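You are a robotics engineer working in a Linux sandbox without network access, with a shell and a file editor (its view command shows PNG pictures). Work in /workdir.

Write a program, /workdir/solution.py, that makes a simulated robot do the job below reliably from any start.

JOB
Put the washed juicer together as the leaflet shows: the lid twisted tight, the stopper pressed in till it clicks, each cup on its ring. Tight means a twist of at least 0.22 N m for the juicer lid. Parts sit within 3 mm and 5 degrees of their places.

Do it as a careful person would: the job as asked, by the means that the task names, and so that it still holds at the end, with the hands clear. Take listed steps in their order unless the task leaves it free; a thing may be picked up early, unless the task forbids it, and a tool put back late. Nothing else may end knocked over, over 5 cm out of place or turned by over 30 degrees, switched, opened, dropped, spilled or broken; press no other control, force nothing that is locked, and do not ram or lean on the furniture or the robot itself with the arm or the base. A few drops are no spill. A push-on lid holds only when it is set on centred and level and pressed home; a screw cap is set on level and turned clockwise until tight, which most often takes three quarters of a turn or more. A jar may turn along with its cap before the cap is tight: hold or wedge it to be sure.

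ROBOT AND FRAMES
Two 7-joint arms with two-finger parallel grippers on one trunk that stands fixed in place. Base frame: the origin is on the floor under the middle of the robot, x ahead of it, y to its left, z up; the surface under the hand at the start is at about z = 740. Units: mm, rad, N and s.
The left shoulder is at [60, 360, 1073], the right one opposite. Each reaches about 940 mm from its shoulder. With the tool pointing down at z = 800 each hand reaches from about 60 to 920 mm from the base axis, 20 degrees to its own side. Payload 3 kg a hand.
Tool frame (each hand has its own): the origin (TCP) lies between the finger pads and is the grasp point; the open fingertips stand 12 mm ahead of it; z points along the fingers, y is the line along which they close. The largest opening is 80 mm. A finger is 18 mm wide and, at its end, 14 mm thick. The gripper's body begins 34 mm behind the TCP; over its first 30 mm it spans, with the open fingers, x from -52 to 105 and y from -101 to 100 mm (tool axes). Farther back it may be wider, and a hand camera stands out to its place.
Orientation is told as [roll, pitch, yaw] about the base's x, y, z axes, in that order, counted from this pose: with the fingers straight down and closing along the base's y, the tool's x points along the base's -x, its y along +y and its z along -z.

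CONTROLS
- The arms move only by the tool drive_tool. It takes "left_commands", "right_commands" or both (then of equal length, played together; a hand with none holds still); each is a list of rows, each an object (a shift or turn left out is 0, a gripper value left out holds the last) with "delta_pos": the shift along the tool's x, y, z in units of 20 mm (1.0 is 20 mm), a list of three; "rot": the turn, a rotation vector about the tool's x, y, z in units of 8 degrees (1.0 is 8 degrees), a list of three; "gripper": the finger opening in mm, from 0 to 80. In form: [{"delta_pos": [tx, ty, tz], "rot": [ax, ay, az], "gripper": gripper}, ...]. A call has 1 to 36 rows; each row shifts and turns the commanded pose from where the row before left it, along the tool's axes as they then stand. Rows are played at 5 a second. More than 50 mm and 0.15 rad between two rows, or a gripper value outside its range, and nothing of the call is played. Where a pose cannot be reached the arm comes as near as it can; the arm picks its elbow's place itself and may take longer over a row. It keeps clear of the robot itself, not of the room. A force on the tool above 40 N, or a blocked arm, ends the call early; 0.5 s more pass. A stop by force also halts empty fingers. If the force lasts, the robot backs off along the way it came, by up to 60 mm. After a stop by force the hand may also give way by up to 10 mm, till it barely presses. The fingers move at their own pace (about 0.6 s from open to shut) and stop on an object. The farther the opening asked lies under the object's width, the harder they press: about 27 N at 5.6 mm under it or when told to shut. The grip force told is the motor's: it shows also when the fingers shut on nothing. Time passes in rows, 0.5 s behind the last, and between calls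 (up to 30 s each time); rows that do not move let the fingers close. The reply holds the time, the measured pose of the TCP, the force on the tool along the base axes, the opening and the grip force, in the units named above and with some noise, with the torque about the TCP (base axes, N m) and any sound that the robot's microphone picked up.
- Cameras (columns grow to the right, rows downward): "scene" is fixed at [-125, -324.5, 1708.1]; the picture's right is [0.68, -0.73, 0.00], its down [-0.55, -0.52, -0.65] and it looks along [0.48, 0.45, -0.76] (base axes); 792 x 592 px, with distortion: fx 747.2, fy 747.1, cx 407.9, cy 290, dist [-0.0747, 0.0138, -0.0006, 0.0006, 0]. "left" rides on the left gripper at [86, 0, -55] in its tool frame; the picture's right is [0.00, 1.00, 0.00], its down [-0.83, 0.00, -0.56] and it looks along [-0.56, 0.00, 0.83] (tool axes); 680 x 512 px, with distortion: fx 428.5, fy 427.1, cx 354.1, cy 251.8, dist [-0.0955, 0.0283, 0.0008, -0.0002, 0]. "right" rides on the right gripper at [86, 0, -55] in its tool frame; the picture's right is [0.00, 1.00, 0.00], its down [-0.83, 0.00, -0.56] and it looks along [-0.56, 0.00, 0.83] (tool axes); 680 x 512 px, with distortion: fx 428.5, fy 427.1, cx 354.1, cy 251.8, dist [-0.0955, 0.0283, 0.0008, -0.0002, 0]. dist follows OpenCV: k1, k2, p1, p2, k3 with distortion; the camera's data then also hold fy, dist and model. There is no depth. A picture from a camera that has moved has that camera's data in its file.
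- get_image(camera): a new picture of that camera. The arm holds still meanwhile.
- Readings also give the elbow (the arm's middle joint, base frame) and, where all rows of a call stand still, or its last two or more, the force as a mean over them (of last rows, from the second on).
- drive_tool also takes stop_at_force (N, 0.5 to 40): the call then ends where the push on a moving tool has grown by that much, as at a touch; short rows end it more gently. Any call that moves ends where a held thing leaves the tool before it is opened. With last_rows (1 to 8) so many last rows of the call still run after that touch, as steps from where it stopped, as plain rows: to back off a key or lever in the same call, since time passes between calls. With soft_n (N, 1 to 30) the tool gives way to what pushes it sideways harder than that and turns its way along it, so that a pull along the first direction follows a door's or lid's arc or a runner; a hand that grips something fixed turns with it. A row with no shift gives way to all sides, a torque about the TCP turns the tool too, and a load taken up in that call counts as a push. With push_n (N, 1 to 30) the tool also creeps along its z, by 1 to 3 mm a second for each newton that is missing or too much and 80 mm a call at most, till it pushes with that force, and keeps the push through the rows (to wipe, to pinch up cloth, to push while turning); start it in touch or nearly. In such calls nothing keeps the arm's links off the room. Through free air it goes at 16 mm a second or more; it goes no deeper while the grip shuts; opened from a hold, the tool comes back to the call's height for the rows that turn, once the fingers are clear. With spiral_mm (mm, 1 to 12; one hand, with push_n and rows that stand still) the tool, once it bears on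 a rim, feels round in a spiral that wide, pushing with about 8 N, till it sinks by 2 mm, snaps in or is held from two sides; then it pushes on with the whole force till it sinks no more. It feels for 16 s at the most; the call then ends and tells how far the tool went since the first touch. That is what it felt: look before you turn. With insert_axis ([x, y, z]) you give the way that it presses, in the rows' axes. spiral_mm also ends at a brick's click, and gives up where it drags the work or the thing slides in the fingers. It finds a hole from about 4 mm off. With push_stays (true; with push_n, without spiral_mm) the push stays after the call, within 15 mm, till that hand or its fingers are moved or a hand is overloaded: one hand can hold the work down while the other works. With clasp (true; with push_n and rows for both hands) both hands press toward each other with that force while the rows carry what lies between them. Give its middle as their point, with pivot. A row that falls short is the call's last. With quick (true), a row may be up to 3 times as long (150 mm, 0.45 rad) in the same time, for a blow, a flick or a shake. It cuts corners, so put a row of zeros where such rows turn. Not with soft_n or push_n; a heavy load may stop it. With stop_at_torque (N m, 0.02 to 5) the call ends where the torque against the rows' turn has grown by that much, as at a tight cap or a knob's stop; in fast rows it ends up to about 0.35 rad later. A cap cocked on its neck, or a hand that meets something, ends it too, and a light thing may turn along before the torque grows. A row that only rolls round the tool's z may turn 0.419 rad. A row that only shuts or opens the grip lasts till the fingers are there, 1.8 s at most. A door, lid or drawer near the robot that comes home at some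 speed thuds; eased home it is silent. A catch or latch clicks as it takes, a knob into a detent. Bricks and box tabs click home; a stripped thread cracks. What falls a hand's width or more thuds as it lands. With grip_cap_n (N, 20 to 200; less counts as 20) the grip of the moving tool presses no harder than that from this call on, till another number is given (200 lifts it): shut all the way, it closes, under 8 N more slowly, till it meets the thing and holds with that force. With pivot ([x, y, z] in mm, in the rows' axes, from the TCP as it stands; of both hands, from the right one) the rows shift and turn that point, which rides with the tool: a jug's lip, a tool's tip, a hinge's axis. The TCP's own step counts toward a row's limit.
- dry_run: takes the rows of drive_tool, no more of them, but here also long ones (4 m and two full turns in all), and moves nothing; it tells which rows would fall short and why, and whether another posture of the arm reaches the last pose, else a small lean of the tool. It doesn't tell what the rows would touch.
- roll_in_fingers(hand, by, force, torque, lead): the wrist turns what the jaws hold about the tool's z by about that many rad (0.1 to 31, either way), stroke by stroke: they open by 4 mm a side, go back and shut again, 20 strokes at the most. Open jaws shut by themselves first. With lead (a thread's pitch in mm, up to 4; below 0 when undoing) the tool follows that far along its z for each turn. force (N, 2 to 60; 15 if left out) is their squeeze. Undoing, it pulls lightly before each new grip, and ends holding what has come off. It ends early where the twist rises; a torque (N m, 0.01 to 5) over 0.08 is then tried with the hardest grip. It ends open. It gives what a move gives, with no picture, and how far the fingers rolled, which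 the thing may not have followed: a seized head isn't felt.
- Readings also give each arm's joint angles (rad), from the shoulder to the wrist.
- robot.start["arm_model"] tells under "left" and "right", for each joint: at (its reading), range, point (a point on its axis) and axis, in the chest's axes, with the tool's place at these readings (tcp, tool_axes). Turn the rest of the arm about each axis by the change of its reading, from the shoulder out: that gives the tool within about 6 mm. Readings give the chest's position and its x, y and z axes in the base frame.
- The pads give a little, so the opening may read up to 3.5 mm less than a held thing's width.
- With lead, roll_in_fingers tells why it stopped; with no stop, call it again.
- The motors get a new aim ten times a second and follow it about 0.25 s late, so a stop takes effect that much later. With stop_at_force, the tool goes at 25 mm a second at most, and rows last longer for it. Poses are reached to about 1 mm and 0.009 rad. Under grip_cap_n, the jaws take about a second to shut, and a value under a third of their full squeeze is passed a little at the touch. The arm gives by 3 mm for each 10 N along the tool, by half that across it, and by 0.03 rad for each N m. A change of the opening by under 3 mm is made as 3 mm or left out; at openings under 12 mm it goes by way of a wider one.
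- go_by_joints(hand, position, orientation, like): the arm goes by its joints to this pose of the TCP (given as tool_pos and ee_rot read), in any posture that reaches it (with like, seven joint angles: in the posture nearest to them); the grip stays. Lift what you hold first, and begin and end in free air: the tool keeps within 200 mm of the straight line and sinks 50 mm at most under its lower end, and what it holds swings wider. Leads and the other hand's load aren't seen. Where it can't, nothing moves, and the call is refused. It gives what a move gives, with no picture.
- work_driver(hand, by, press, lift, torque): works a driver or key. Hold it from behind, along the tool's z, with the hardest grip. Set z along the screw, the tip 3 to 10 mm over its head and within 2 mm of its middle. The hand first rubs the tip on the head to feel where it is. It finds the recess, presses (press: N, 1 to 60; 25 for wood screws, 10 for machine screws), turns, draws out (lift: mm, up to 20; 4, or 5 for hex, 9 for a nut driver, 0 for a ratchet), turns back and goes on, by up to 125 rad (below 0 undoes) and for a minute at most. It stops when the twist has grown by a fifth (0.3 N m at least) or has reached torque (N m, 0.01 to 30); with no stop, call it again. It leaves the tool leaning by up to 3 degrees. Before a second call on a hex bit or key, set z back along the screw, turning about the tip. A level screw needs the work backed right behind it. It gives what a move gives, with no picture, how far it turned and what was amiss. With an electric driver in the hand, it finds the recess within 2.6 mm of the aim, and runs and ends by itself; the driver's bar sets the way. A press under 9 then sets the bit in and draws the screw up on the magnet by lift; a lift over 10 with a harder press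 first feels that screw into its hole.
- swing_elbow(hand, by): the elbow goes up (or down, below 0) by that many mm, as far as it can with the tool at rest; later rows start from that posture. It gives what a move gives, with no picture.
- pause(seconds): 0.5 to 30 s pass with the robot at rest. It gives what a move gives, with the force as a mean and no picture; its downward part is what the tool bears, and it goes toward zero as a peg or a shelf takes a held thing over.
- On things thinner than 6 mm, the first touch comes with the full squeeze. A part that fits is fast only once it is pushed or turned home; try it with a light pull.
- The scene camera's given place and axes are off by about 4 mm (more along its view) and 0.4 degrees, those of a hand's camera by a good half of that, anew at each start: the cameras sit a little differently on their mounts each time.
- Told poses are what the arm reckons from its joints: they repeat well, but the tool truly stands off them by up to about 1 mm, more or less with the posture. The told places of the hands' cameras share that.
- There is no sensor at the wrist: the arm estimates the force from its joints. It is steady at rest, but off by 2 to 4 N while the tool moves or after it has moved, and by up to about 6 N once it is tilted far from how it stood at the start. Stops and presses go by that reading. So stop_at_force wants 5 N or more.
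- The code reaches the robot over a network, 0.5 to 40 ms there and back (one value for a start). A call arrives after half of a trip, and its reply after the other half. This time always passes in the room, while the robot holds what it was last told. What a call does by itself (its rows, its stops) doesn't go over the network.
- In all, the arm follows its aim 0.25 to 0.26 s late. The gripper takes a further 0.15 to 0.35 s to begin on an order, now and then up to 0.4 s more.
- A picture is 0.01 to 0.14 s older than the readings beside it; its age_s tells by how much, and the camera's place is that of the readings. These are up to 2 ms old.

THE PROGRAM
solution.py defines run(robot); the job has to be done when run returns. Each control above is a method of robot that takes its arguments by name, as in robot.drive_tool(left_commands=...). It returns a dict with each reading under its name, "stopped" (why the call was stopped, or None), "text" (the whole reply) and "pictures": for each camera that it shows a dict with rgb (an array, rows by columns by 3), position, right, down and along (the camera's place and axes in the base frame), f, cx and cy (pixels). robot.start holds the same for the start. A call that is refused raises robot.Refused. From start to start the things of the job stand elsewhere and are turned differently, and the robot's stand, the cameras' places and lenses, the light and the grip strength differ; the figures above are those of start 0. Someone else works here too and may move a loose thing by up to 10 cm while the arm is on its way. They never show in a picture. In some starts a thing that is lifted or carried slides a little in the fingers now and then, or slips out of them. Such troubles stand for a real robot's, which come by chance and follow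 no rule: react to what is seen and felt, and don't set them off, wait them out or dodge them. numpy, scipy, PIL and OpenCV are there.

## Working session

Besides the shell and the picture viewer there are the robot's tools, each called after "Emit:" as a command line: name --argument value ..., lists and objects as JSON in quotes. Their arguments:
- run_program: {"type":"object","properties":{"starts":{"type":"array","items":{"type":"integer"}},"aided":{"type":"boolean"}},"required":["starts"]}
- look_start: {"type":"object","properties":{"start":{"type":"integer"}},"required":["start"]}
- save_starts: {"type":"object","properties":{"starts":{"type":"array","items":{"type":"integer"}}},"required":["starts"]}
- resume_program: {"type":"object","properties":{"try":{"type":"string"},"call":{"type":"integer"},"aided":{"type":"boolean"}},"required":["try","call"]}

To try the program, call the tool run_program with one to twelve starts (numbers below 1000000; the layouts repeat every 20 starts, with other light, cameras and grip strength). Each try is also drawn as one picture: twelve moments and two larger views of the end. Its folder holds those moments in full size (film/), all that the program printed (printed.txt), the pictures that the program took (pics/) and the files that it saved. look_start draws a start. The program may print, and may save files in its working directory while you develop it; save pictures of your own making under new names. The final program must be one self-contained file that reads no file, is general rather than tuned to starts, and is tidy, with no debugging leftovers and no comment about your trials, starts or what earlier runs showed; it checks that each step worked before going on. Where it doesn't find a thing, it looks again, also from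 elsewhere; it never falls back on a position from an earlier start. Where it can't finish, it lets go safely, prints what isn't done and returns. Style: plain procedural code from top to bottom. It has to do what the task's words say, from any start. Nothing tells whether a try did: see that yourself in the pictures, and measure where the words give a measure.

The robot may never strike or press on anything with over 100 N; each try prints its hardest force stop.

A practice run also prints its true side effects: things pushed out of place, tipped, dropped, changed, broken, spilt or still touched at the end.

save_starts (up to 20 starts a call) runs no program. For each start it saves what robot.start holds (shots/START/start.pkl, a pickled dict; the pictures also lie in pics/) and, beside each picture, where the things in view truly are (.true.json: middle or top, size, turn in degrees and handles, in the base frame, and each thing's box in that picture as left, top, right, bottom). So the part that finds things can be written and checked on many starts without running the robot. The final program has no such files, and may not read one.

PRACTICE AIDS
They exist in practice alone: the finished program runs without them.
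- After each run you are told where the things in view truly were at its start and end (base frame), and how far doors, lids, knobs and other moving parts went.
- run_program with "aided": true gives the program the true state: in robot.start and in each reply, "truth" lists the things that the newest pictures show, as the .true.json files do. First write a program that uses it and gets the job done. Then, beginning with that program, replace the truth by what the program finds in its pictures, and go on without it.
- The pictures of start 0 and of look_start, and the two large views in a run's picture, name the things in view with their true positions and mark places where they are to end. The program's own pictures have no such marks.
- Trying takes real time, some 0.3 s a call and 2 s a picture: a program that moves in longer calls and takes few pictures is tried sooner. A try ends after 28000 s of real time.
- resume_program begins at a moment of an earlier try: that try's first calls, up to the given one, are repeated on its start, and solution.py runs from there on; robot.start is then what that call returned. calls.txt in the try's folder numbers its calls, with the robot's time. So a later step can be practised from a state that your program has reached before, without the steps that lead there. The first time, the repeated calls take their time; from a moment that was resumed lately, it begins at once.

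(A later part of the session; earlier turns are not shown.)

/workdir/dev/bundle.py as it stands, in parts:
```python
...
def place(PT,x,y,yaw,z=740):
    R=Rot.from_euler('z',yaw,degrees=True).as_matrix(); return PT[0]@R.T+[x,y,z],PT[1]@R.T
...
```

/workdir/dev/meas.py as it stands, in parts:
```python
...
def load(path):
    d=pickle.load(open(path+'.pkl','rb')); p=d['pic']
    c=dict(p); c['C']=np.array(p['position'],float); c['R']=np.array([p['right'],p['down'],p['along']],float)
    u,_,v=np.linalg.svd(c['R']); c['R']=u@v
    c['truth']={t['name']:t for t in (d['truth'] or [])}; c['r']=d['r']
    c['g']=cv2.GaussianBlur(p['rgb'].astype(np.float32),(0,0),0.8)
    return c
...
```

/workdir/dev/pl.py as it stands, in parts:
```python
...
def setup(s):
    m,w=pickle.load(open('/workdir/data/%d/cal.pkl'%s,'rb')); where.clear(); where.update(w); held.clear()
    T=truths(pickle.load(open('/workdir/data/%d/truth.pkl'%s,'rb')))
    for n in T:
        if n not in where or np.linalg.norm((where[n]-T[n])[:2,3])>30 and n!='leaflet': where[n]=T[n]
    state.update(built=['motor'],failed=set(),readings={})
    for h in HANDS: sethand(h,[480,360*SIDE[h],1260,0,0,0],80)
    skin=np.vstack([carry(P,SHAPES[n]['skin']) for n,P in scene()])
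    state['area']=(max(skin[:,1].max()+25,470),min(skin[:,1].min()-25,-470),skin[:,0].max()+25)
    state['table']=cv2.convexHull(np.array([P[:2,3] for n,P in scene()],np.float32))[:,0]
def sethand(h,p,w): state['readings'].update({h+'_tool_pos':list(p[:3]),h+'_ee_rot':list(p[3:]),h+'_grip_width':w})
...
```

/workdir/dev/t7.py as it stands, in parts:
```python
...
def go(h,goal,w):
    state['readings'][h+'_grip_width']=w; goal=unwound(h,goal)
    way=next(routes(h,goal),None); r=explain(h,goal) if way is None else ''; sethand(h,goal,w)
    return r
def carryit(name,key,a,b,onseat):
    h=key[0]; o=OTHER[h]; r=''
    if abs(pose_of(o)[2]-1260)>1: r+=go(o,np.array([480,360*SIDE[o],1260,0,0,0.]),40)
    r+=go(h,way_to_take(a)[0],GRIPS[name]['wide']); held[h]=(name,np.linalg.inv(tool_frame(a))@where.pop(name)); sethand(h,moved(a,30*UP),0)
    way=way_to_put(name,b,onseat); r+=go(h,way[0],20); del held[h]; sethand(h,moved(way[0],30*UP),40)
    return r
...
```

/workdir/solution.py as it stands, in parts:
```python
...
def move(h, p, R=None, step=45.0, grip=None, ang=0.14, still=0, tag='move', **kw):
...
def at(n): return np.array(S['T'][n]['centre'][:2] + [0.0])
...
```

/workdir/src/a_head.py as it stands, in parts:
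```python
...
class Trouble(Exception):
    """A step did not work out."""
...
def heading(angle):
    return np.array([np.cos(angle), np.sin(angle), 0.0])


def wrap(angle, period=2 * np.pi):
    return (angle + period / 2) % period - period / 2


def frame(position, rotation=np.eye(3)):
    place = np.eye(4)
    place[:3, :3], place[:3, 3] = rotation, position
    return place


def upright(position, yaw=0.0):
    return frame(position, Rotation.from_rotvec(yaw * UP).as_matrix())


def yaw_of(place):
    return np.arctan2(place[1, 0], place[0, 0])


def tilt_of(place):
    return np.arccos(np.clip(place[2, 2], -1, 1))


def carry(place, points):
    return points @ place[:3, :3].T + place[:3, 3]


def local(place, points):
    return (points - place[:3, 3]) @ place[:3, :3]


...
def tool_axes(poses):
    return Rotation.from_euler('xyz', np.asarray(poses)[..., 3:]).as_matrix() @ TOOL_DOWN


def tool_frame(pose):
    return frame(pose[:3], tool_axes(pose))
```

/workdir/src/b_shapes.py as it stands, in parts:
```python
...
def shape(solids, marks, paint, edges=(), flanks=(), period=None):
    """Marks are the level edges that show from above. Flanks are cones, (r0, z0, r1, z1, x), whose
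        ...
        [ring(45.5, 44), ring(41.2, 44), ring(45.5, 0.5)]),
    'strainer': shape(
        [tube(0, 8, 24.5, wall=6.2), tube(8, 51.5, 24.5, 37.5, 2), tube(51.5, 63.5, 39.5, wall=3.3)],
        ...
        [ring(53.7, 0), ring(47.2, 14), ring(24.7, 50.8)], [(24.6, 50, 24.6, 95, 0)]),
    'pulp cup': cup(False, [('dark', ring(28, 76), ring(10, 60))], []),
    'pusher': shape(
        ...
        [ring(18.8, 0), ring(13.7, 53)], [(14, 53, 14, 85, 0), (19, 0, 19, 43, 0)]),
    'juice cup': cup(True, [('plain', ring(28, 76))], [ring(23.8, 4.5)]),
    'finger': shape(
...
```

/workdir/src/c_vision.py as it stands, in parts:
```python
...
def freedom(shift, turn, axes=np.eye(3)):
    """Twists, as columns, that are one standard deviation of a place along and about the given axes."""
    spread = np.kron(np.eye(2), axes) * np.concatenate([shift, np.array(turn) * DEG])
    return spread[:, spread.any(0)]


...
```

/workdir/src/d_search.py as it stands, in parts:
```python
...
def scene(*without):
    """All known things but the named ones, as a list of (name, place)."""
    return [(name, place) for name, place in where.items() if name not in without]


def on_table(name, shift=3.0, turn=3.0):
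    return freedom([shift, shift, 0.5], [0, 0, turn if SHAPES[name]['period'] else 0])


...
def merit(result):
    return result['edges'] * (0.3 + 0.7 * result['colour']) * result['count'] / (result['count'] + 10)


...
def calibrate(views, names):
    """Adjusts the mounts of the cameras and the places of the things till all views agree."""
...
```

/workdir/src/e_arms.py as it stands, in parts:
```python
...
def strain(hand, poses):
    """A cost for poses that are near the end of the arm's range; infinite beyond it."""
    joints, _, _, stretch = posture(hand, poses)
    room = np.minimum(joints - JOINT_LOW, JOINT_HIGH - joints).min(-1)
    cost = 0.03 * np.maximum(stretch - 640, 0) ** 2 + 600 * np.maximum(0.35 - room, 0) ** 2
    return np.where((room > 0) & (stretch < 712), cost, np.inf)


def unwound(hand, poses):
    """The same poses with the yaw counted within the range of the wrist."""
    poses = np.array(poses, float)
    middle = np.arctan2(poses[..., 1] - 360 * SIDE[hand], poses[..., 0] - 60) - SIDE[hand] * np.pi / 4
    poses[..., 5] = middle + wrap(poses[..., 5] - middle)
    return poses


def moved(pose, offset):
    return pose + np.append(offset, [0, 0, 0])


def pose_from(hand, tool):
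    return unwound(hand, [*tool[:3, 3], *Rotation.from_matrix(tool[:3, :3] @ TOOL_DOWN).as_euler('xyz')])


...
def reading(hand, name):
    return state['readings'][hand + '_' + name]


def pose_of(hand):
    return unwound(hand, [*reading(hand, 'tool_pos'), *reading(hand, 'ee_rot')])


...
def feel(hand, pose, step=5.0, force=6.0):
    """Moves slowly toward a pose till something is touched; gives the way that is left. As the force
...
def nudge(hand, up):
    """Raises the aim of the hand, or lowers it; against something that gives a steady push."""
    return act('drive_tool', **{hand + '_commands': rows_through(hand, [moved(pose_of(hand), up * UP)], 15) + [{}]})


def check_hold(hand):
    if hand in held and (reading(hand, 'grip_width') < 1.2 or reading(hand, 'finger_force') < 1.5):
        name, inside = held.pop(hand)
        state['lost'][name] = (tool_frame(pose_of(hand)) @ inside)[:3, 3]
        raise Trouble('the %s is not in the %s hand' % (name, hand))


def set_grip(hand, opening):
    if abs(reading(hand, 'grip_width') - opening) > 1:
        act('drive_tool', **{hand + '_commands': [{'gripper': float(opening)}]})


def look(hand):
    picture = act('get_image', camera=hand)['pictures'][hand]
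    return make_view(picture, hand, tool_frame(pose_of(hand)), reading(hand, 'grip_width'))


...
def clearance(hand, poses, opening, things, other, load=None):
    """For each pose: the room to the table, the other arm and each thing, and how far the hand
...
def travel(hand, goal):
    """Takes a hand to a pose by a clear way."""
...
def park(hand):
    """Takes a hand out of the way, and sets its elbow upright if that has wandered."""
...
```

```bash
cd /workdir; export OMP_NUM_THREADS=1 OPENBLAS_NUM_THREADS=1
cat > src/f_plan.py <<'EOF'
# ---------------------------------------------------------------- choosing hands and grips

def grip(z, wide, loose, out=0.0, shut=0.0, pitch=0):
    """How a part is held: the TCP is z over its foot and, on a wall, out from its axis. The fingers
    come wide apart, are told to shut, and let go by opening to loose."""
    return dict(z=z, wide=wide, loose=loose, out=out, shut=shut, pitch=pitch)


GRIPS = {
    'bowl': grip(40, 28, 14, out=48.25),
    'seal': grip(18, 54, 39, shut=32.5),
    'cage': grip(60.5, 24, 14, out=43.4),
    'strainer': grip(68.5, 24, 14, out=37.8),
    'auger': grip(72, 45, 40),
    'lid': grip(81, 72, 70),
    'gate': grip(35, 48, 40, pitch=-15),
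    'stopper': grip(25, 44, 38, pitch=-15),
    'hopper': grip(50.5, 25, 16, out=42.25),
    'pusher': grip(82, 50, 42),
    'pulp cup': grip(63, 80, 76, pitch=55),
    'juice cup': grip(63, 80, 76, pitch=55),
}
SPARE_PITCHES = (-40, -30, -20, -10, 0, 10, 20, 30)

# In the order of the leaflet: the part on which it sits, its x and z there, the height over its seat
# at which it is clear of everything, and the one at which it is about to enter a narrow fit.
SEATS = {
    'bowl': ('motor', 0, 95, 60, 14),
    'seal': ('motor', 0, 95.3, 65, 36),
    'cage': ('bowl', 0, 4, 75, 52),
    'strainer': ('bowl', 0, 4, 85, 22),
    'auger': ('motor', 0, 108, 85, 30),
    'lid': ('bowl', 0, 40, 75, 17),
    'gate': ('bowl', 82.5, 13, 50, 22),
    'stopper': ('bowl', -90, 18, 45, 16),
    'hopper': ('lid', 0, 83, 45, 17),
    'pusher': ('lid', 0, 52.5, 100, 50),
    'pulp cup': ('motor', 100, 6.3, 30, 4),
    'juice cup': ('motor', -100, 6.3, 30, 4),
}


def seat(name):
    base, x, z = SEATS[name][:3]
    return (where[base] if base in state['built'] else seat(base)) @ frame([x, 0, z])


def scene_at(name):
    """The other things as they will stand when it is the turn of this part."""
    earlier = list(SEATS)[:list(SEATS).index(name)]
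    return [(other, seat(other) if other in earlier and other not in state['built'] else place) for other, place in scene(name)]


def way_for(purpose, name, pose):
    """The poses by which a hand comes to 'take' a part, to 'leave' it on the table or to 'seat' it.
    Cups slide in from the side, under the outlets."""
    if purpose == 'take':
        return [moved(pose, -75 * tool_axes(pose)[:, 2]), pose]
    high, low = [moved(pose, lift * UP) for lift in (SEATS[name][3:] if purpose == 'seat' else (45, 12))]
    if purpose == 'seat' and 'cup' in name:
        return [moved(high, 55 * heading(pose[5])), moved(low, 55 * heading(pose[5])), low, pose]
    return [high, low, pose]


def rate(purpose, hand, name, poses, things):
    """A cost for each pose: for strain, for lack of room, and for reaching across."""
    ways = np.array([[moved(way[0], 40 * UP), *way] for way in [way_for(purpose, name, pose) for pose in poses]])
    ways = np.concatenate([ways, (ways[:, 1:] + ways[:, :-1]) / 2], 1)
    opening = GRIPS[name]['wide' if purpose == 'take' else 'loose']
    room, beyond = clearance(hand, ways.reshape(-1, 6), opening, things, PARKED[OTHER[hand]])
    room, beyond = room.reshape(*ways.shape[:2], -1).min(1), beyond.reshape(ways.shape[:2]).max(1)
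    costs = strain(hand, ways).max(1) + (np.maximum(16 - room, 0) ** 2).sum(1) + 4 * beyond
    costs += 4 * wrap(poses[:, 5]) ** 2 + 0.002 * np.maximum(-SIDE[hand] * poses[:, 1], 0) ** 2
    return np.where(room.min(1) > (-1 if purpose == 'seat' else 2), costs, np.inf)


def options(purpose, name, place, things, spare=False):
    """The cost and the best pose for each way to hold a part at a place, by (hand, pitch, side, turn).
    Spare holds serve only to move a part on the table."""
    hold, period, x = GRIPS[name], SHAPES[name]['period'], SEATS[name][1]
    holds = [(pitch, side, turn) for pitch in (SPARE_PITCHES if spare else [hold['pitch']])
             for side in ((1, -1) if hold['out'] else [0]) for turn in range(0, 360, 180 if name == 'gate' and not spare else 15)]
    found = {}
    for hand in HANDS:
        poses = np.array([[*place[:3, 3] + (hold['z'] + (2.5 if spare and pitch else 0)) * UP, 0, pitch * DEG, yaw_of(place) + turn * DEG]
                          for pitch, _, turn in holds])
        poses[:, :3] += hold['out'] * np.array(holds)[:, 1:2] * tool_axes(poses)[:, :, 1]
        poses = unwound(hand, poses)
        costs = rate(purpose, hand, name, poses, things + [(name, place)]) + spare * 100 * poses[:, 4] ** 2
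        if name == 'gate':
            costs += 200 * wrap(poses[:, 5] - yaw_of(place), np.pi / 2) ** 2
        if purpose == 'seat':
            best_yaw = yaw_of(place) + ((0 if x * hold['pitch'] > 0 else np.pi) if x else np.pi / 2)
            costs += 60 * wrap(poses[:, 5] - best_yaw, 2 * np.pi if x else np.pi) ** 2
        for (pitch, side, turn), cost, pose in zip(holds, costs, poses):
            key = (hand, pitch, side, turn % round(period / DEG) if period else 0)
            cost += 150 * state['failed'].count((name, key))
            if cost < found.get(key, (np.inf,))[0]:
                found[key] = (cost, pose)
    return found


def cheapest(takes, seats=None):
    """The cheapest hold to take a part that, if seats are given, also serves to seat it; or None."""
    costs = {key: takes[key][0] + (seats[key][0] if seats else 0) for key in takes if seats is None or key in seats}
    return min(costs, key=costs.get) if costs else None


def free_spots(name):
    """Places on the table, among the places where the things were found, the roomiest first."""
    hull = state['table']
    (x0, y0), (x1, y1) = hull.min(0), hull.max(0)
    spots = np.array([(x, y, TABLE) for x in np.arange(x0, x1, 25) for y in np.arange(y0, y1, 25)
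                      if cv2.pointPolygonTest(hull, (float(x), float(y)), False) > 0])
    room = np.min([gap(other, local(place, spots + 3 * UP)) for other, place in scene(name)], 0) - SHAPES[name]['radius']
    rank = np.minimum(room, 70) - 0.03 * np.linalg.norm(spots[:, :2] - [450, 0], axis=1)
    return [spots[k] for k in np.argsort(-rank) if room[k] > 20]


def plan_to_leave(hand):
    """A place on the table from which the load of a hand can go on to its seat, and the pose to leave it there."""
    name, inside = held[hand]
    later, plans = scene_at(name), []
    seats = options('seat', name, seat(name), later)
    for spot in free_spots(name)[:160:2]:
        places = [upright(spot, yaw) for yaw in np.arange(0, 360, 15) * DEG]
        poses = np.array([pose_from(hand, place @ np.linalg.inv(inside)) for place in places])
        costs = rate('leave', hand, name, poses, scene())
        for k in np.argsort(costs)[:12:3] if SHAPES[name]['period'] else [costs.argmin()]:
            takes = options('take', name, places[k], later) if costs[k] < np.inf else {}
            key = cheapest(takes, seats)
            if key:
                plans.append((costs[k] + takes[key][0] + seats[key][0], places[k], poses[k]))
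        if len(plans) > 11:
            break
    if not plans:
        raise Trouble('no room on the table for the ' + name)
    return min(plans, key=lambda plan: plan[0])[1:]


EOF
python - <<'EOF'
p='dev/t7.py'; s=open(p).read()
s=s[:s.index("def carryit")]+'''
def take(name,key,a):
    h=key[0]; o=OTHER[h]; r=''
    if abs(pose_of(o)[2]-1260)>1: r+=go(o,PARKED[o],40)
    r+=go(h,way_for('take',name,a)[0],GRIPS[name]['wide']); held[h]=(name,np.linalg.inv(tool_frame(a))@where.pop(name)); sethand(h,moved(a,30*UP),0)
    return r
def put(name,h,b,purpose):
    way=way_for(purpose,name,b); r=go(h,way[0],20); del held[h]; sethand(h,way[0],40)
    return r
for s in map(int,sys.argv[1:]):
    setup(s); t=time.time(); out=[]
    def relay(name,tag):
        takes=options('take',name,where[name],scene(name),True); key=cheapest(takes)
        if not key: out.append('%s!NORELAY %s'%(tag,name)); return
        r=take(name,key,takes[key][1]); place,b=plan_to_leave(key[0]); r+=put(name,key[0],b,'leave'); where[name]=place
        out.append('%s(%s %s%d c%d->%s)%s'%(tag,name,key[0][0],key[1],takes[key][0],place[:2,3].round().astype(int).tolist(),r))
    for later in SEATS:
        now,then=[options('take',later,where[later],th,True) for th in (scene(later),scene_at(later))]
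        if now and (not then or then[cheapest(then)][0]>now[cheapest(now)][0]+200): relay(later,'EARLY')
    for name in SEATS:
        for k in range(2):
            takes,seats=options('take',name,where[name],scene(name)),options('seat',name,seat(name),scene(name)); key=cheapest(takes,seats)
            if k: break
            if key:
                sp=options('take',name,where[name],scene(name),True)
                if not sp or takes[key][0]<sp[cheapest(sp)][0]+150: break
            relay(name,'RELAY')
        if not key: out.append('!FAIL %s %d %d'%(name,len(takes),len(seats)))
        else:
            r=take(name,key,takes[key][1])+put(name,key[0],seats[key][1],'seat')
            out.append('%s:%s%d'%(name[:3],key[0][0],takes[key][0])+r)
        where[name]=seat(name); state['built'].append(name)
    print(s,' '.join(out),'%.0fs'%(time.time()-t),flush=True)
'''
open(p,'w').write(s)
p='dev/pl.py'; s=open(p).read().replace("failed=set()","failed=[]"); open(p,'w').write(s)
EOF
cd dev; (python t7.py 20 21 22 23 24 25 26 27 28 29 > /tmp/o1 2>&1 &  python t7.py 30 31 32 33 34 35 36 37 38 39 > /tmp/o2 2>&1; wait); cat /tmp/o1 /tmp/o2 | cut -c1-330
```

```text
20 bow:l12 sea:l158 cag:l117 str:l53 aug:l148 lid:l36 RELAY(gate l20 c12->[527, -75]) gat:r47 sto:l129 hop:r29 pus:l36 pul:r172 jui:l176 12s
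21 bow:l11 sea:l173 cag:l106 str:l60 aug:l147 lid:r20 RELAY(gate l10 c5->[377, -78]) gat:r57 sto:l165 hop:r49 pus:l42 pul:r172 jui:l175 11s
22 bow:l15 sea:l399 cag:l44 str:l39 aug:l98 lid:r20 RELAY(gate r0 c16->[516, -61]) gat:r46 sto:l99 hop:r35 pus:r31 RELAY(pulp cup r0 c27->[591, -186]) pul:r175 jui:l180 13s
23 bow:l13 sea:r172 cag:l83 str:l57 aug:r119 lid:r60 gat:r43 sto:l58 hop:r31 pus:r36 pul:r176 jui:l175 11s
24 bow:l12 sea:l178 cag:l50 str:l52 aug:r118 lid:r20 RELAY(gate l10 c11->[368, -90]) gat:r57 sto:r49 hop:r29 pus:r50 pul:r172 jui:l186 9s
25 EARLY(gate r-10 c409->[467, -142]) bow:l11 sea:r183 cag:l43 str:l45 aug:l98 lid:r20 gat:r69 sto:l58 hop:r29 pus:r56 pul:r173 jui:l172 9s
26 EARLY(gate r10 c40->[440, 228]) bow:l15 sea:r259 cag:r56 str:l79 aug:r124 lid:r20 gat:r134 sto:l57 hop:r62 pus:r63 pul:r172 jui:l176 10s
27 bow:l14 sea:l170 cag:r84 str:l62 RELAY(auger r30 c170->[346, -116]) aug:l123 lid:r20 RELAY(gate r10 c46->[546, -191]) gat:r57 RELAY(stopper l20 c258->[496, 284]) sto:l55 hop:r42 pus:r43 pul:r172 jui:l176 10s
28 bow:l16 sea:l184 cag:l46 str:l64 aug:l101 lid:r20 gat:r115 sto:l50 hop:r31 pus:l67 pul:r172 jui:l173 9s
29 bow:l26 sea:l152 cag:l42 str:l47 aug:l121 lid:r20 gat:r127 sto:l44 hop:r72 pus:l163 RELAY(pulp cup r0 c27->[559, -95]) pul:r175 jui:l178 11s
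30 EARLY(gate r20 c319->[386, -296]) bow:l15 sea:r183 cag:l111 str:l106 aug:l113 lid:r27 gat:r60 sto:l60 hop:l75 pus:r38 pul:r176 jui:l175 11s
31 bow:l15 sea:r171 cag:l84 str:l82 aug:r145 lid:r20 RELAY(gate l0 c106->[420, 172]) gat:r96 sto:l67 hop:r31 pus:r33 pul:r172 jui:l175 10s
32 RELAY(bowl l-30 c166->[792, 399]) bow:l14 sea:l158 cag:l44 str:l49 RELAY(auger r10 c73->[642, -101]) aug:l125 RELAY(lid r-10 c24->[592, 149]) lid:l20 gat:r60 RELAY(stopper r10 c28->[567, -51]) sto:l54 RELAY(hopper r0 c29->[542, -51]) hop:l29 pus:l73 RELAY(pulp cup r0 c27->[517, -76]) pul:r173 RELAY(juice cup l0 c27->[567, 174
33 bow:l15 sea:r275 cag:l57 str:l91 aug:r109 lid:r24 gat:r103 RELAY(stopper r-10 c164->[355, 117]) sto:l70 hop:r48 pus:r25 pul:r174 jui:l172 10s
34 bow:l12 sea:l175 cag:l71 str:l53 aug:r112 lid:r20 RELAY(gate l0 c25->[444, 108]) gat:r62 sto:l51 hop:r30 pus:r55 pul:r175 RELAY(juice cup l-20 c42->[519, 258]) jui:l173 10s
35 bow:l15 sea:r143 cag:l113 str:l60 aug:r147 lid:r26 RELAY(gate r10 c21->[516, -184]) gat:r47 sto:l66 hop:r41 pus:l30 pul:r172 jui:l180 10s
36 bow:l13 sea:r200 cag:l55 str:l35 aug:r114 lid:r20 gat:r60 sto:l83 hop:r45 pus:r37 pul:r174 jui:l172 10s
37 bow:l14 sea:l193 cag:l43 str:l46 aug:r121 lid:r20 RELAY(gate r10 c20->[487, -106]) gat:l74 sto:r132 hop:r74 pus:r25 pul:r173 RELAY(juice cup l-10 c46->[437, -131]) jui:r175 12s
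38 bow:l16 sea:l151 cag:l74 str:r57 aug:r101 lid:r20 gat:r57 sto:l78 hop:r30 pus:r52 pul:r172 jui:l178 11s
39 bow:l13 sea:l196 cag:l63 str:l104 aug:r144 lid:r21 RELAY(gate r30 c57->[442, -183]) gat:r52 sto:l45 hop:r34 pus:l27 pul:r176 jui:l176 10s
```

```bash
cd /workdir; export OMP_NUM_THREADS=1 OPENBLAS_NUM_THREADS=1
python - <<'EOF'
p='src/f_plan.py'; s=open(p).read()
s=s.replace("""    costs = strain(hand, ways).max(1) + (np.maximum(16 - room, 0) ** 2).sum(1) + 4 * beyond
""","""    weights = [0.3, 1] + [0.2 if other == name else 1 for other, _ in things]
    costs = strain(hand, ways).max(1) + np.maximum(16 - room, 0) ** 2 @ weights + 4 * beyond
""")
open(p,'w').write(s)
EOF
cat > src/g_look.py <<'EOF'
# ---------------------------------------------------------------- looking round

# Where the left hand looks from, as x, y, pitch and yaw in degrees; the right hand mirrors it.
STATIONS = [(560, 330, 0, 70), (640, 340, 0, 0), (640, 340, 22, 0), (450, 340, 28, 0),
            (450, 120, 28, 0), (640, 120, 22, 0), (640, 120, 0, 0), (560, 260, 0, -90)]
LOOK_HEIGHT = 1085
LOW, HIGH = np.array([230, -480]), np.array([1000, 740])
SURE, SEEN = 0.42, 0.25


def look_from(hand, pose):
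    park(OTHER[hand])
    set_grip(hand, 80)
    travel(hand, pose)
    return look(hand)


def sweep():
    """Pictures of the whole table."""
    return [look_from(hand, [x, SIDE[hand] * y, LOOK_HEIGHT, 0, pitch * DEG, SIDE[hand] * yaw * DEG])
            for hand in HANDS for x, y, pitch, yaw in STATIONS]


def views_of(point):
    """Pictures of a point from up to three sides, from as near as is safe."""
    hand, stations = 'left' if point[1] > 0 else 'right', []
    for yaw in np.arange(-135, 136, 45) * DEG:
        poses = unwound(hand, [[*(point - ahead * (z - 700) * heading(yaw))[:2], z, 0, pitch * DEG, yaw]
                               for pitch, ahead in ((-10, 0.6), (0, 0.4), (22, 0.08)) for z in (940, 1010, LOOK_HEIGHT)])
        room, beyond = clearance(hand, poses, 80, scene(), PARKED[OTHER[hand]])
        costs = np.where(room.min(1) > 25, strain(hand, poses) + 4 * beyond + 0.3 * poses[:, 2] + 10 * yaw ** 2, np.inf)
        stations.append((costs.min(), yaw, poses[costs.argmin()]))
    chosen = sorted([station for station in stations if station[0] < np.inf], key=lambda station: station[0])[:3]
    return [look_from(hand, pose) for _, _, pose in sorted(chosen, key=lambda station: station[1])]


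def find(name, near):
    """Looks for a part on the table: round a point first, then all over."""
    where.pop(name, None)
    state['lost'][name] = near
    views = views_of(near)
    quality, place = search(views, name, near[:2] - 150, near[:2] + 150) if views else (0, None)
    if quality < SURE:
        views += sweep()
        quality, place = search(views, name, LOW, HIGH)
    if quality < SEEN:
        raise Trouble('the %s is not to be seen' % name)
    where[name] = place
    del state['lost'][name]


def survey():
    """Finds all things, and from them the true places of the cameras and the room there is to work in."""
    views, doubtful = sweep(), []
    for name in list(SHAPES)[:-1]:
        quality, place = search(views, name, LOW, HIGH, 3.0 if name in ('motor', 'leaflet') else 1.5)
        if name == 'motor':
            if quality < SEEN:
                raise Trouble('the motor is not to be seen')
            ways_round = [place, place @ upright([0, 0, 0], np.pi)]
            results = [fit(views, [(name, place)], [], on_table(name)) for place in ways_round]
            k = np.argmax([merit(result) for result in results])
            where[name] = results[k]['motion'] @ ways_round[k]
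            calibrate(views, [name])
        elif quality > SEEN or name in SEATS:
            where[name] = place
        if name in SEATS and quality < SURE:
            doubtful.append(name)
    for _ in range(2):
        calibrate(views, [name for name in where if name != 'leaflet' and name not in doubtful])
    for name in doubtful:
        find(name, where[name][:3, 3])
    skin = np.vstack([carry(place, SHAPES[name]['skin']) for name, place in scene()])
    state['area'] = (max(skin[:, 1].max() + 25, 470), min(skin[:, 1].min() - 25, -470), skin[:, 0].max() + 25)
    state['table'] = cv2.convexHull(np.array([place[:2, 3] for _, place in scene()], np.float32))[:, 0]


def surroundings(*without):
    """All things but the named ones, with those in the hands."""
    loads = [(name, tool_frame(pose_of(hand)) @ inside) for hand, (name, inside) in held.items() if name not in without]
    return scene(*without) + loads


def best_fit(view, name, place, spreads, pivot=None):
    """Fits a thing within each spread in turn; a later, wider one has to fit clearly better.
    Gives the thing's place and how well the view bears it out."""
    best = (place, -1.0)
    for spread in spreads:
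        result = fit([view], [(name, place)], surroundings(name), spread, pivot)
        if merit(result) > best[1] + 0.06:
            best = (result['motion'] @ place, merit(result))
    return best


def see_load(hand, view):
    """Measures how a part sits in the fingers."""
    name, inside = held[hand]
    turn, axes = bool(SHAPES[name]['period']), upright([0, 0, 0], pose_of(hand)[5])[:3, :3]
    along = 2.5 if GRIPS[name]['out'] and not turn else 1.2
    spreads = [freedom([along, 0.8, 0.8], [0.7, 0.7, 3 * turn], axes), freedom([4, 1.5, 5], [4, 8, 8 * turn], axes)]
    place, quality = best_fit(view, name, view['tool'] @ inside, spreads, view['tool'][:3, 3])
    if quality > SEEN:
        held[hand] = (name, np.linalg.inv(view['tool']) @ place)


def see_seat(name, view):
    """Measures where the seat of a part is."""
    base = SEATS[name][0]
    old, turn = where[base], 2.0 if base == 'bowl' else 0.2 if base == 'motor' else 0
    place, quality = best_fit(view, base, old, [freedom([1, 1, 0.5], [0, 0, turn]), freedom([4, 4, 0.5], [0, 0, 2 * turn])])
    if quality > SEEN:
        where[base] = upright([*place[:2, 3], old[2, 3]], yaw_of(place))
    return seat(name)


EOF
cat > src/h_job.py <<'EOF'
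# ---------------------------------------------------------------- taking and putting

def settle(hand, pose):
    """Makes a short move to a pose, and a second one if the arm has stuck short of it."""
    for _ in range(2):
        if np.linalg.norm((pose - pose_of(hand))[:3]) > 0.35 or abs(pose - pose_of(hand))[3:].max() > 0.008:
            move(hand, pose, step=15)
    check_hold(hand)


def centre_on(hand, name, pose):
    """Looks at a part that is to be taken, and moves the pose for that with it."""
    old = where[name]
    place, quality = best_fit(look(hand), name, old, [on_table(name, 2.0, 2.0), on_table(name, 7.0, 8.0)])
    if quality < SEEN:
        state['lost'][name] = where.pop(name)[:3, 3]
        raise Trouble('the %s is not where it was' % name)
    where[name] = upright([*place[:2, 3], old[2, 3]], yaw_of(place))
    return pose_from(hand, where[name] @ np.linalg.inv(old) @ tool_frame(pose))


def take(name, key, pose):
    hand, hold = key[0], GRIPS[name]
    state['failed'].append((name, key))
    park(OTHER[hand])
    set_grip(hand, hold['wide'])
    travel(hand, way_for('take', name, pose)[0])
    pose = centre_on(hand, name, pose)
    move(hand, moved(pose, -45 * tool_axes(pose)[:, 2]), step=15, stop_at_force=10)
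    if feel(hand, pose) > 3.5:
        raise Trouble('something is in the way to the ' + name)
    pose = centre_on(hand, name, pose)
    settle(hand, pose)
    act('drive_tool', **{hand + '_commands': [{'gripper': hold['shut']}, {}]})
    held[hand] = (name, np.linalg.inv(tool_frame(pose_of(hand))) @ where.pop(name))
    check_hold(hand)
    move(hand, moved(pose, 30 * UP), step=12)
    check_hold(hand)
    state['failed'].pop()


def aim(hand, place, pose):
    """The pose, near the given one, in which the hand holds its load upright at a place."""
    name, inside = held[hand]
    yaw, period = yaw_of(tool_frame(pose) @ inside), SHAPES[name]['period']
    yaw += wrap(yaw_of(place) - yaw, period) if period else 0
    return pose_from(hand, upright(place[:3, 3], yaw) @ np.linalg.inv(inside))


def let_go(hand, way):
    """Opens the fingers and backs off along the way by which the load came."""
    name, inside = held.pop(hand)
    where[name] = tool_frame(pose_of(hand)) @ inside
    act('drive_tool', **{hand + '_commands': [{'gripper': float(GRIPS[name]['loose'])}]})
    offset = (pose_of(hand) - way[-1]) * [1, 1, 0, 1, 1, 1]
    back = way[:1] if len(way) == 3 else way[1::-1]
    move(hand, *[pose + offset for pose in back], step=15, stop_at_force=12)


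def set_aside(hand):
    """Puts the load of a hand down on the table."""
    name = held[hand][0]
    place, pose = plan_to_leave(hand)
    travel(hand, way_for('leave', name, pose)[0])
    see_load(hand, look(hand))
    pose = aim(hand, place, pose)
    move(hand, way_for('leave', name, pose)[1], step=15, stop_at_force=10)
    feel(hand, moved(pose, -3 * UP), step=2.5)
    let_go(hand, way_for('leave', name, pose))
    where[name] = upright([*where[name][:2, 3], TABLE], yaw_of(where[name]))
    centre_on(hand, name, pose)


def spare_take(name, things):
    """The cost, hold and pose of the easiest way to take a part from among the things."""
    takes = options('take', name, where[name], things, spare=True)
    key = cheapest(takes)
    return (takes[key][0], key, takes[key][1]) if key else (np.inf, None, None)


def move_on_table(name):
    _, key, pose = spare_take(name, scene(name))
    if not key:
        raise Trouble('no hand can get at the ' + name)
    take(name, key, pose)
    set_aside(key[0])


def fetch(name):
    """Takes a part so that it can go on its seat, after moving it on the table if it is hard to get at.
    Gives the hand and its pose for the seat."""
    for tries in range(3):
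        takes, seats = options('take', name, where[name], scene(name)), options('seat', name, seat(name), scene(name))
        key = cheapest(takes, seats)
        if key and (tries or takes[key][0] < 180 or takes[key][0] < spare_take(name, scene(name))[0] + 180):
            take(name, key, takes[key][1])
            return key[0], seats[key][1]
        move_on_table(name)
    raise Trouble('no hand can bring the %s to its seat' % name)


def line_up(hand, name, pose):
    """Sees the load and its seat in one picture; gives the pose that brings them together."""
    view = look(hand)
    see_load(hand, view)
    return aim(hand, see_seat(name, view), pose)


def height_of_load(hand):
    name, inside = held[hand]
    return (tool_frame(pose_of(hand)) @ inside)[2, 3] - seat(name)[2, 3]


def turn_in_auger(hand):
    """Turns the auger under a light push till it drops on to the hexagon of the shaft."""
    for _ in range(24):
        if height_of_load(hand) < 8:
            return
        act('drive_tool', **{hand + '_commands': [{'rot': [0, 0, 1 / 6]}] * 3}, push_n=5)
        check_hold(hand)


def lower(hand, name, pose):
    """Lets the load down on to its seat; where it catches, lifts it and tries a little to one side."""
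    for attempt in range(7):
        way = way_for('seat', name, line_up(hand, name, pose))
        aside = 0.9 * heading(pose[5] + attempt * np.pi / 2) * (attempt > 1)
        pose = moved(way[-1], aside)
        settle(hand, moved(way[-2], aside))
        for lift in np.arange(way[-2][2] - pose[2] - 8, 0, -16):
            if feel(hand, moved(pose, lift * UP), step=2.5) > 2:
                break
        else:
            feel(hand, moved(pose, -3 * UP), step=2.5)
        if name == 'auger' and 8 < height_of_load(hand) < 17:
            turn_in_auger(hand)
            pose = np.append(pose[:3], pose_of(hand)[3:])
            feel(hand, moved(pose, -3 * UP), step=2.5)
        if height_of_load(hand) < (6.5 if name == 'lid' else 3):
            return way_for('seat', name, pose)
        move(hand, moved(pose_of(hand), (way[-2] - pose_of(hand))[2] * UP), step=10)
        check_hold(hand)
    raise Trouble('the %s does not go on to its seat' % name)


def screw_lid(hand):
    """Turns the lid clockwise, stroke by stroke, till the twist stays well over what is asked."""
    first_yaw = pose_of(hand)[5]
    for _ in range(8):
        top = pose_of(hand)[2]
        for _ in range(6):
            reply = act('drive_tool', **{hand + '_commands': [{'rot': [0, 0, 0.42]}] * 6}, push_n=5, stop_at_torque=0.4)
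            check_hold(hand)
            for _ in range(6 if reply['stopped'] else 0):
                act('drive_tool', **{hand + '_commands': [{'rot': [0, 0, 0.19]}, {}, {}]})
                if reading(hand, 'wrist_torque')[2] > 0.55:
                    return move(hand, pose_of(hand) + [0, 0, 0, 0, 0, 1 * DEG])
            if not np.isfinite(strain(hand, pose_of(hand) - [0, 0, 0, 0, 0, 40 * DEG])):
                break
        set_grip(hand, GRIPS['lid']['loose'])
        move(hand, np.append(pose_of(hand)[:5], first_yaw), turn=0.4)
        set_grip(hand, 0)
    raise Trouble('the lid does not get tight')


def check_seated(hand, name):
    """Looks at a part that has been let go, and notes where it sits."""
    view = look(hand)
    ideal, period = see_seat(name, view), SHAPES[name]['period']
    turn = 2.0 * bool(period)
    spreads = [freedom([1.2, 1.2, 0.7], [0.5, 0.5, turn]), freedom([4, 4, 5], [5, 5, 2 * turn])]
    place, quality = best_fit(view, name, ideal, spreads, carry(ideal, SHAPES[name]['middle']))
    if quality < SEEN:
        state['lost'][name] = where.pop(name)[:3, 3]
        raise Trouble('the %s is not on its seat' % name)
    where[name] = upright(place[:3, 3], yaw_of(place))
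    if np.linalg.norm((place - ideal)[:3, 3]) > 3 or tilt_of(place) > 5 * DEG or abs(wrap(yaw_of(place) - yaw_of(ideal))) > 5 * DEG:
        raise Trouble('the %s does not sit right' % name)
    where[name][2, 3] = ideal[2, 3]


def touch_top(hand, name, pose):
    """Comes down with the fingertips on to a part that is on its seat; gives how high its top is felt."""
    axes = tool_axes(pose)
    edge = 12 * axes[:, 2] - 9 * np.sign(round(axes[2, 0], 1)) * axes[:, 0]
    pose = np.append(where[name][:3, 3] + SHAPES[name]['height'] * UP - edge, pose[3:])
    travel(hand, moved(pose, 25 * UP))
    settle(hand, moved(pose, 12 * UP))
    feel(hand, moved(pose, -4 * UP), step=2.5)
    return (pose_of(hand) - pose)[2]


def press_seal(hand, pose):
    """Pushes the seal down its shaft, which stands between the fingers."""
    set_grip(hand, 21)
    where['seal'] = seat('seal')
    touch_top(hand, 'seal', pose)
    nudge(hand, -3)
    high = pose_of(hand)[2] - 12 - where['seal'][2, 3] - SHAPES['seal']['height']
    nudge(hand, 60)
    if high > 3:
        raise Trouble('the seal does not go down')


def press_stopper():
    """Presses the stopper till it snaps in, while the other hand holds the far side of the bowl down."""
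    presser = 'left' if where['stopper'][1, 3] > where['gate'][1, 3] else 'right'
    holder, state['snapped'] = OTHER[presser], False
    for hand, name in ((presser, 'stopper'), (holder, 'gate')):
        inward = (where['bowl'] - where[name])[:2, 3]
        pose = unwound(hand, [*where[name][:3, 3], 0, -15 * DEG, np.arctan2(inward[1], inward[0])])
        set_grip(hand, 0)
        if abs(touch_top(hand, name, pose)) > 4:
            raise Trouble('the top of the %s is not felt where it should be' % name)
    nudge(holder, -1)
    depth = 0
    while not state['snapped'] and depth < 16 and reading(presser, 'ft_force')[2] < 34:
        nudge(presser, -1.5)
        depth += 1.5
    nudge(presser, depth + 25)
    nudge(holder, 25)
    if not state['snapped']:
        raise Trouble('the stopper does not click')


def put_on(name):
    hand, pose = fetch(name)
    travel(hand, way_for('seat', name, pose)[0])
    way = way_for('seat', name, line_up(hand, name, pose))
    settle(hand, way[0])
    for step in way[1:-1]:
        if feel(hand, step) > 3:
            raise Trouble('something is in the way of the ' + name)
    way = lower(hand, name, way[-1])
    if name == 'lid':
        screw_lid(hand)
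    let_go(hand, way)
    if name == 'seal':
        press_seal(hand, way[-1])
    check_seated(hand, name)
    state['built'].append(name)


def make_room(name):
    """Moves a part out from where the juicer, as it grows, would shut it in."""
    then = spare_take(name, scene_at(name))[0]
    if then > 200 and spare_take(name, scene(name))[0] < then - 200:
        move_on_table(name)


def recover():
    """Gets the hands up and empty, and finds what has gone missing."""
    for hand in HANDS:
        if pose_of(hand)[2] < 1100:
            move(hand, moved(pose_of(hand), 60 * UP), step=15, stop_at_force=12)
    for hand in list(held):
        set_aside(hand)
    for name in list(state['lost']):
        find(name, state['lost'][name])


def persist(step, *arguments):
    """Does a step, and after a mishap does it again; tells whether it worked."""
    for attempt in range(5):
        try:
            if attempt:
                recover()
            step(*arguments)
            return True
        except (Trouble, state['robot'].Refused) as trouble:
            print('Trouble:', trouble)
    return False


def run(robot):
    state.update(robot=robot, readings=robot.start, area=(470, -470, 900), built=['motor'], failed=[], lost={}, snapped=False)
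    steps = [(survey,)] + [(make_room, name) for name in SEATS]
    for name in SEATS:
        steps += [(put_on, name)] + [(press_stopper,)] * (name == 'stopper')
    done = all(persist(*step) for step in steps)
    for hand in HANDS:
        persist(park, hand)
    print('The juicer is put together.' if done else 'Not done: ' + ', '.join(name for name in SEATS if name not in state['built']))
EOF
cat > dev/wrap.py <<'EOF'


# ================= development wrapper
import pickle as _pk, copy as _cp, time as _tm, traceback as _tb
_FULL={'motor':'juicer motor','leaflet':'juicer leaflet','block':'stopper block','hopper':'feed hopper','bowl':'juicer bowl','seal':'shaft seal','gate':'pulp gate','stopper':'spout stopper','auger':'juicer auger','cage':'sweeper cage','strainer':'juice strainer','lid':'juicer lid','pulp cup':'pulp cup','pusher':'food pusher','juice cup':'juice cup'}
_D=dict(T={},n=0,looks=[],log=open('log.txt','w'),snaps={})
def _L(*a): print('%4d %6.1f'%(_D['n'],state['readings'].get('time',0)),*a,file=_D['log'],flush=True)
def _snap(): return _cp.deepcopy(dict(where=where,held=held,mount=mount,state={k:v for k,v in state.items() if k not in('robot','readings')}))
def _act(control,**k):
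    _D['n']+=1
    r=_act0(control,**k)
    for t in r.get('truth') or []: _D['T'][t['name']]=dict(t,n=_D['n'])
    if control=='get_image':
        h=k['camera']; p=r['pictures'][h]
        _D['looks'].append(dict(n=_D['n'],hand=h,pose=pose_of(h),opening=reading(h,'grip_width'),pic={a:b for a,b in p.items() if a!='rgb'},truth=r.get('truth'),other=pose_of(OTHER[h]),**_snap()))
    else:
        ex=' | '.join(l for l in r['text'].split('\n') if not l.startswith(('time','left_','right_','chest','left joints','right joints','truth')))
        for h in HANDS:
            if h+'_commands' in k or k.get('hand')==h:
                p=pose_of(h); _L('     .',h[0],len(k.get(h+'_commands',[])),p[:3].round(1).tolist(),(p[3:]/DEG).round(1).tolist(),'F',r[h+'_ft_force'],'Tz',r[h+'_wrist_torque'][2],'w',r[h+'_grip_width'],r[h+'_finger_force'],'j3',r[h+'_joint angles'][2],ex[:150])
    return r
_act0=act; act=_act
_in_reach0=in_reach
def in_reach(h,p):
    _D['n']+=1; r=_in_reach0(h,p)
    if not r: _L('   dry run refused',h,[q.round(1).tolist() for q in p])
    return r
def _true(name,place):
    t=_D['T'].get(_FULL.get(name))
    if not t or place is None: return ''
    c=carry(place,np.array([-2.7,-3.3,0] if name=='bowl' else [0,0,0.])+SHAPES[name]['height']/2*UP); per=SHAPES[name]['period']
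    return 'ERR %s yaw %.1f truetilt %s age %d'%((c-t['centre']).round(1).tolist(),wrap(yaw_of(place)-t['yaw']*DEG,per)/DEG if per else 0,t['tilt'],_D['n']-t['n'])
_best_fit0=best_fit
def best_fit(view,name,place,spreads,pivot=None):
    r=_best_fit0(view,name,place,spreads,pivot)
    _L('   fit',name,'q %.2f'%r[1],'moved',(r[0]-place)[:3,3].round(1).tolist(),'yaw %.1f'%(wrap(yaw_of(r[0])-yaw_of(place))/DEG),'tilt %.1f'%(tilt_of(r[0])/DEG),_true(name,r[0]))
    return r
_search0=search
def search(views,name,*a):
    r=_search0(views,name,*a); _L('   search',name,'q %.2f'%r[0],None if r[1] is None else r[1][:2,3].round(1).tolist(),_true(name,r[1])); return r
def _trace(fn):
    f=globals()[fn]
    def g(*a,**k):
        _L(fn,*[x for x in a if isinstance(x,(str,tuple))])
        try: return f(*a,**k)
        except Trouble as e: _L('!!!',fn,e); raise
    g.__name__=fn; globals()[fn]=g
for _f in _TRACE: _trace(_f)
_persist0=persist
def _save(): _pk.dump(dict(looks=_D['looks'],snaps=_D['snaps']),open('dbg.pkl','wb'))
def persist(step,*a):
    tag=' '.join([step.__name__,*a])
    if _D.get('skip'):
        if tag!=_D['skip']: return True
        _D['skip']=None; s=_RESUME_STATE; where.update(s['where']); held.update(s['held']); mount.update(s['mount']); state.update(s['state'])
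        if 'left_tool_pos' not in state['readings']: act('pause',seconds=0.5)
    if tag==_STOP: raise SystemExit
    _D['snaps'][tag]=dict(_snap(),n=_D['n']); _L('=====',tag,'cpu %.0f'%_tm.process_time())
    r=_persist0(step,*a); _save(); return r
_run0=run
def run(robot):
    _D['skip']=_RESUME
    try: _run0(robot)
    except SystemExit: print('stopped at',_STOP)
    except Exception: print(_tb.format_exc()[-900:])
    finally: _save()
    print('calls',_D['n'],'looks',len(_D['looks']),'cpu %.0f'%_tm.process_time())
EOF
cat > dev/build.py <<'EOF'
"""build.py [final] | [stop=TAG] [resume=RUN:TAG]"""
import sys,glob,pickle
src=''.join(open(f).read() for f in sorted(glob.glob('/workdir/src/[a-z]_*.py')))
o=dict(a.split('=',1) for a in sys.argv[1:] if '=' in a)
if 'final' not in sys.argv:
    src+="\n_TRACE=[f for f in 'take set_aside move_on_table line_up lower turn_in_auger screw_lid let_go press_seal check_seated touch_top recover find travel stand_up'.split() if f in globals()]\n_STOP=%r\n"%o.get('stop')
    if 'resume' in o:
        run,tag=o['resume'].split(':'); d=glob.glob('/workdir/runs/%s*'%run)[0]; s=pickle.load(open(d+'/dbg.pkl','rb'))['snaps'][tag]
        src+='import pickle\n_RESUME=%r\n_RESUME_STATE=pickle.loads(%r)\n'%(tag,pickle.dumps(s)); print('resume',d,'call',s['n'])
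    else: src+='_RESUME=None\n'
    src+=open('/workdir/dev/wrap.py').read()
open('/workdir/solution.py','w').write(src.rstrip()+'\n'); compile(src,'s','exec'); print(len(src.split('\n')),'lines')
EOF
python dev/build.py; python -m pyflakes solution.py 2>/dev/null | head
```

```text
1415 lines
```

Emit:
run_program --starts '[20,28]' --aided true

```text
start 20: the program ran to its end; ended at 123 s after 79 calls; force stops 5, the hardest at 52 N; side effects: none; picture: runs/016_start20/film.png
truly, at the start (base frame, mm): juicer motor middle [520.0, 150.0, 803.0], turned -90.0 degrees; juicer bowl middle [695.0, 478.0, 765.0], turned -77.0 degrees; shaft seal middle [557.0, 485.0, 746.0], turned 69.0 degrees; sweeper cage middle [353.0, 377.0, 767.0], turned 120.0 degrees; juice strainer middle [473.0, 375.0, 772.0], turned 1.0 degrees; juicer auger middle [301.0, 121.0, 777.0], turned 107.0 degrees; feed hopper middle [741.0, -275.0, 762.0], turned 156.0 degrees; food pusher middle [378.0, -80.0, 784.0], turned -86.0 degrees; pulp gate middle [559.0, 337.0, 756.0], turned -96.0 degrees; juice cup middle [609.0, 638.0, 778.0], turned -71.0 degrees; pulp cup middle [446.0, -225.0, 778.0], turned 95.0 degrees; juicer lid middle [516.0, -89.0, 787.0], turned 98.0 degrees; spout stopper middle [348.0, -168.0, 752.0], turned -92.0 degrees; stopper block middle [385.0, 150.0, 749.0], turned -90.0 degrees; juicer leaflet middle [787.0, 119.0, 873.0], turned -95.0 degrees
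truly, at the end (base frame, mm): juicer motor middle [520.0, 150.0, 803.0], turned -90.0 degrees; juicer bowl middle [695.0, 478.0, 765.0], turned -77.0 degrees; shaft seal middle [557.0, 485.0, 746.0], turned 69.0 degrees; sweeper cage middle [353.0, 377.0, 767.0], turned 120.0 degrees; juice strainer middle [473.0, 375.0, 772.0], turned 1.0 degrees; juicer auger middle [301.0, 121.0, 777.0], turned 107.0 degrees; feed hopper middle [741.0, -275.0, 762.0], turned 156.0 degrees; food pusher middle [378.0, -80.0, 784.0], turned -86.0 degrees; pulp gate middle [559.0, 337.0, 756.0], turned -96.0 degrees; juice cup middle [609.0, 638.0, 778.0], turned -71.0 degrees; pulp cup middle [446.0, -225.0, 778.0], turned 95.0 degrees; juicer lid middle [516.0, -89.0, 787.0], turned 98.0 degrees; spout stopper middle [348.0, -168.0, 752.0], turned -92.0 degrees
Trouble: the left hand was stopped on its way
Trouble: the left hand was stopped on its way
Trouble: the left hand was stopped on its way
Trouble: the left hand was stopped on its way
Trouble: the left hand was stopped on its way
Not done: bowl, seal, cage, strainer, auger, lid, gate, stopper, hopper, pusher, pulp cup, juice cup
calls 79 looks 19 cpu 64

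start 28: the program ran to its end; ended at 396 s after 325 calls; force stops 0; side effects: none; picture: runs/016_start28/film.png
truly, at the start (base frame, mm): juicer motor middle [655.0, 97.0, 803.0], turned -88.0 degrees; juicer bowl middle [821.0, 394.0, 765.0], turned 0.0 degrees; shaft seal middle [479.0, 172.0, 746.0], turned -111.0 degrees; sweeper cage middle [538.0, 336.0, 767.0], turned -156.0 degrees; juice strainer middle [409.0, 536.0, 772.0], turned 94.0 degrees; juicer auger middle [489.0, -51.0, 777.0], turned 144.0 degrees; feed hopper middle [671.0, -340.0, 762.0], turned -155.0 degrees; food pusher middle [531.0, -148.0, 784.0], turned -12.0 degrees; pulp gate middle [415.0, 186.0, 756.0], turned -77.0 degrees; juice cup middle [542.0, 490.0, 778.0], turned 154.0 degrees; pulp cup middle [512.0, -338.0, 778.0], turned 75.0 degrees; juicer lid middle [653.0, -164.0, 787.0], turned 78.0 degrees; spout stopper middle [539.0, 43.0, 752.0], turned -1.0 degrees; stopper block middle [485.0, 100.0, 749.0], turned -90.0 degrees
truly, at the end (base frame, mm): juicer motor middle [655.0, 97.0, 803.0], turned -88.0 degrees; juicer bowl middle [652.0, 100.0, 860.0], turned -88.0 degrees; shaft seal middle [656.0, 97.0, 842.0], turned -77.0 degrees; sweeper cage middle [538.0, 336.0, 767.0], turned -156.0 degrees; juice strainer middle [409.0, 536.0, 772.0], turned 94.0 degrees; juicer auger middle [489.0, -51.0, 777.0], turned 144.0 degrees; feed hopper middle [671.0, -340.0, 762.0], turned -155.0 degrees; food pusher middle [531.0, -148.0, 784.0], turned -12.0 degrees; pulp gate middle [415.0, 186.0, 756.0], turned -77.0 degrees; juice cup middle [542.0, 490.0, 778.0], turned 154.0 degrees; pulp cup middle [512.0, -338.0, 778.0], turned 75.0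 degrees; juicer lid middle [653.0, -164.0, 787.0], turned 78.0 degrees; spout stopper middle [539.0, 43.0, 752.0], turned -1.0 degrees
Trouble: the seal is not in the left hand
Trouble: the seal is not on its seat
Trouble: the seal is not to be seen
Trouble: the seal is not to be seen
Trouble: the seal is not to be seen
Not done: seal, cage, strainer, auger, lid, gate, stopper, hopper, pusher, pulp cup, juice cup
calls 325 looks 88 cpu 104
```

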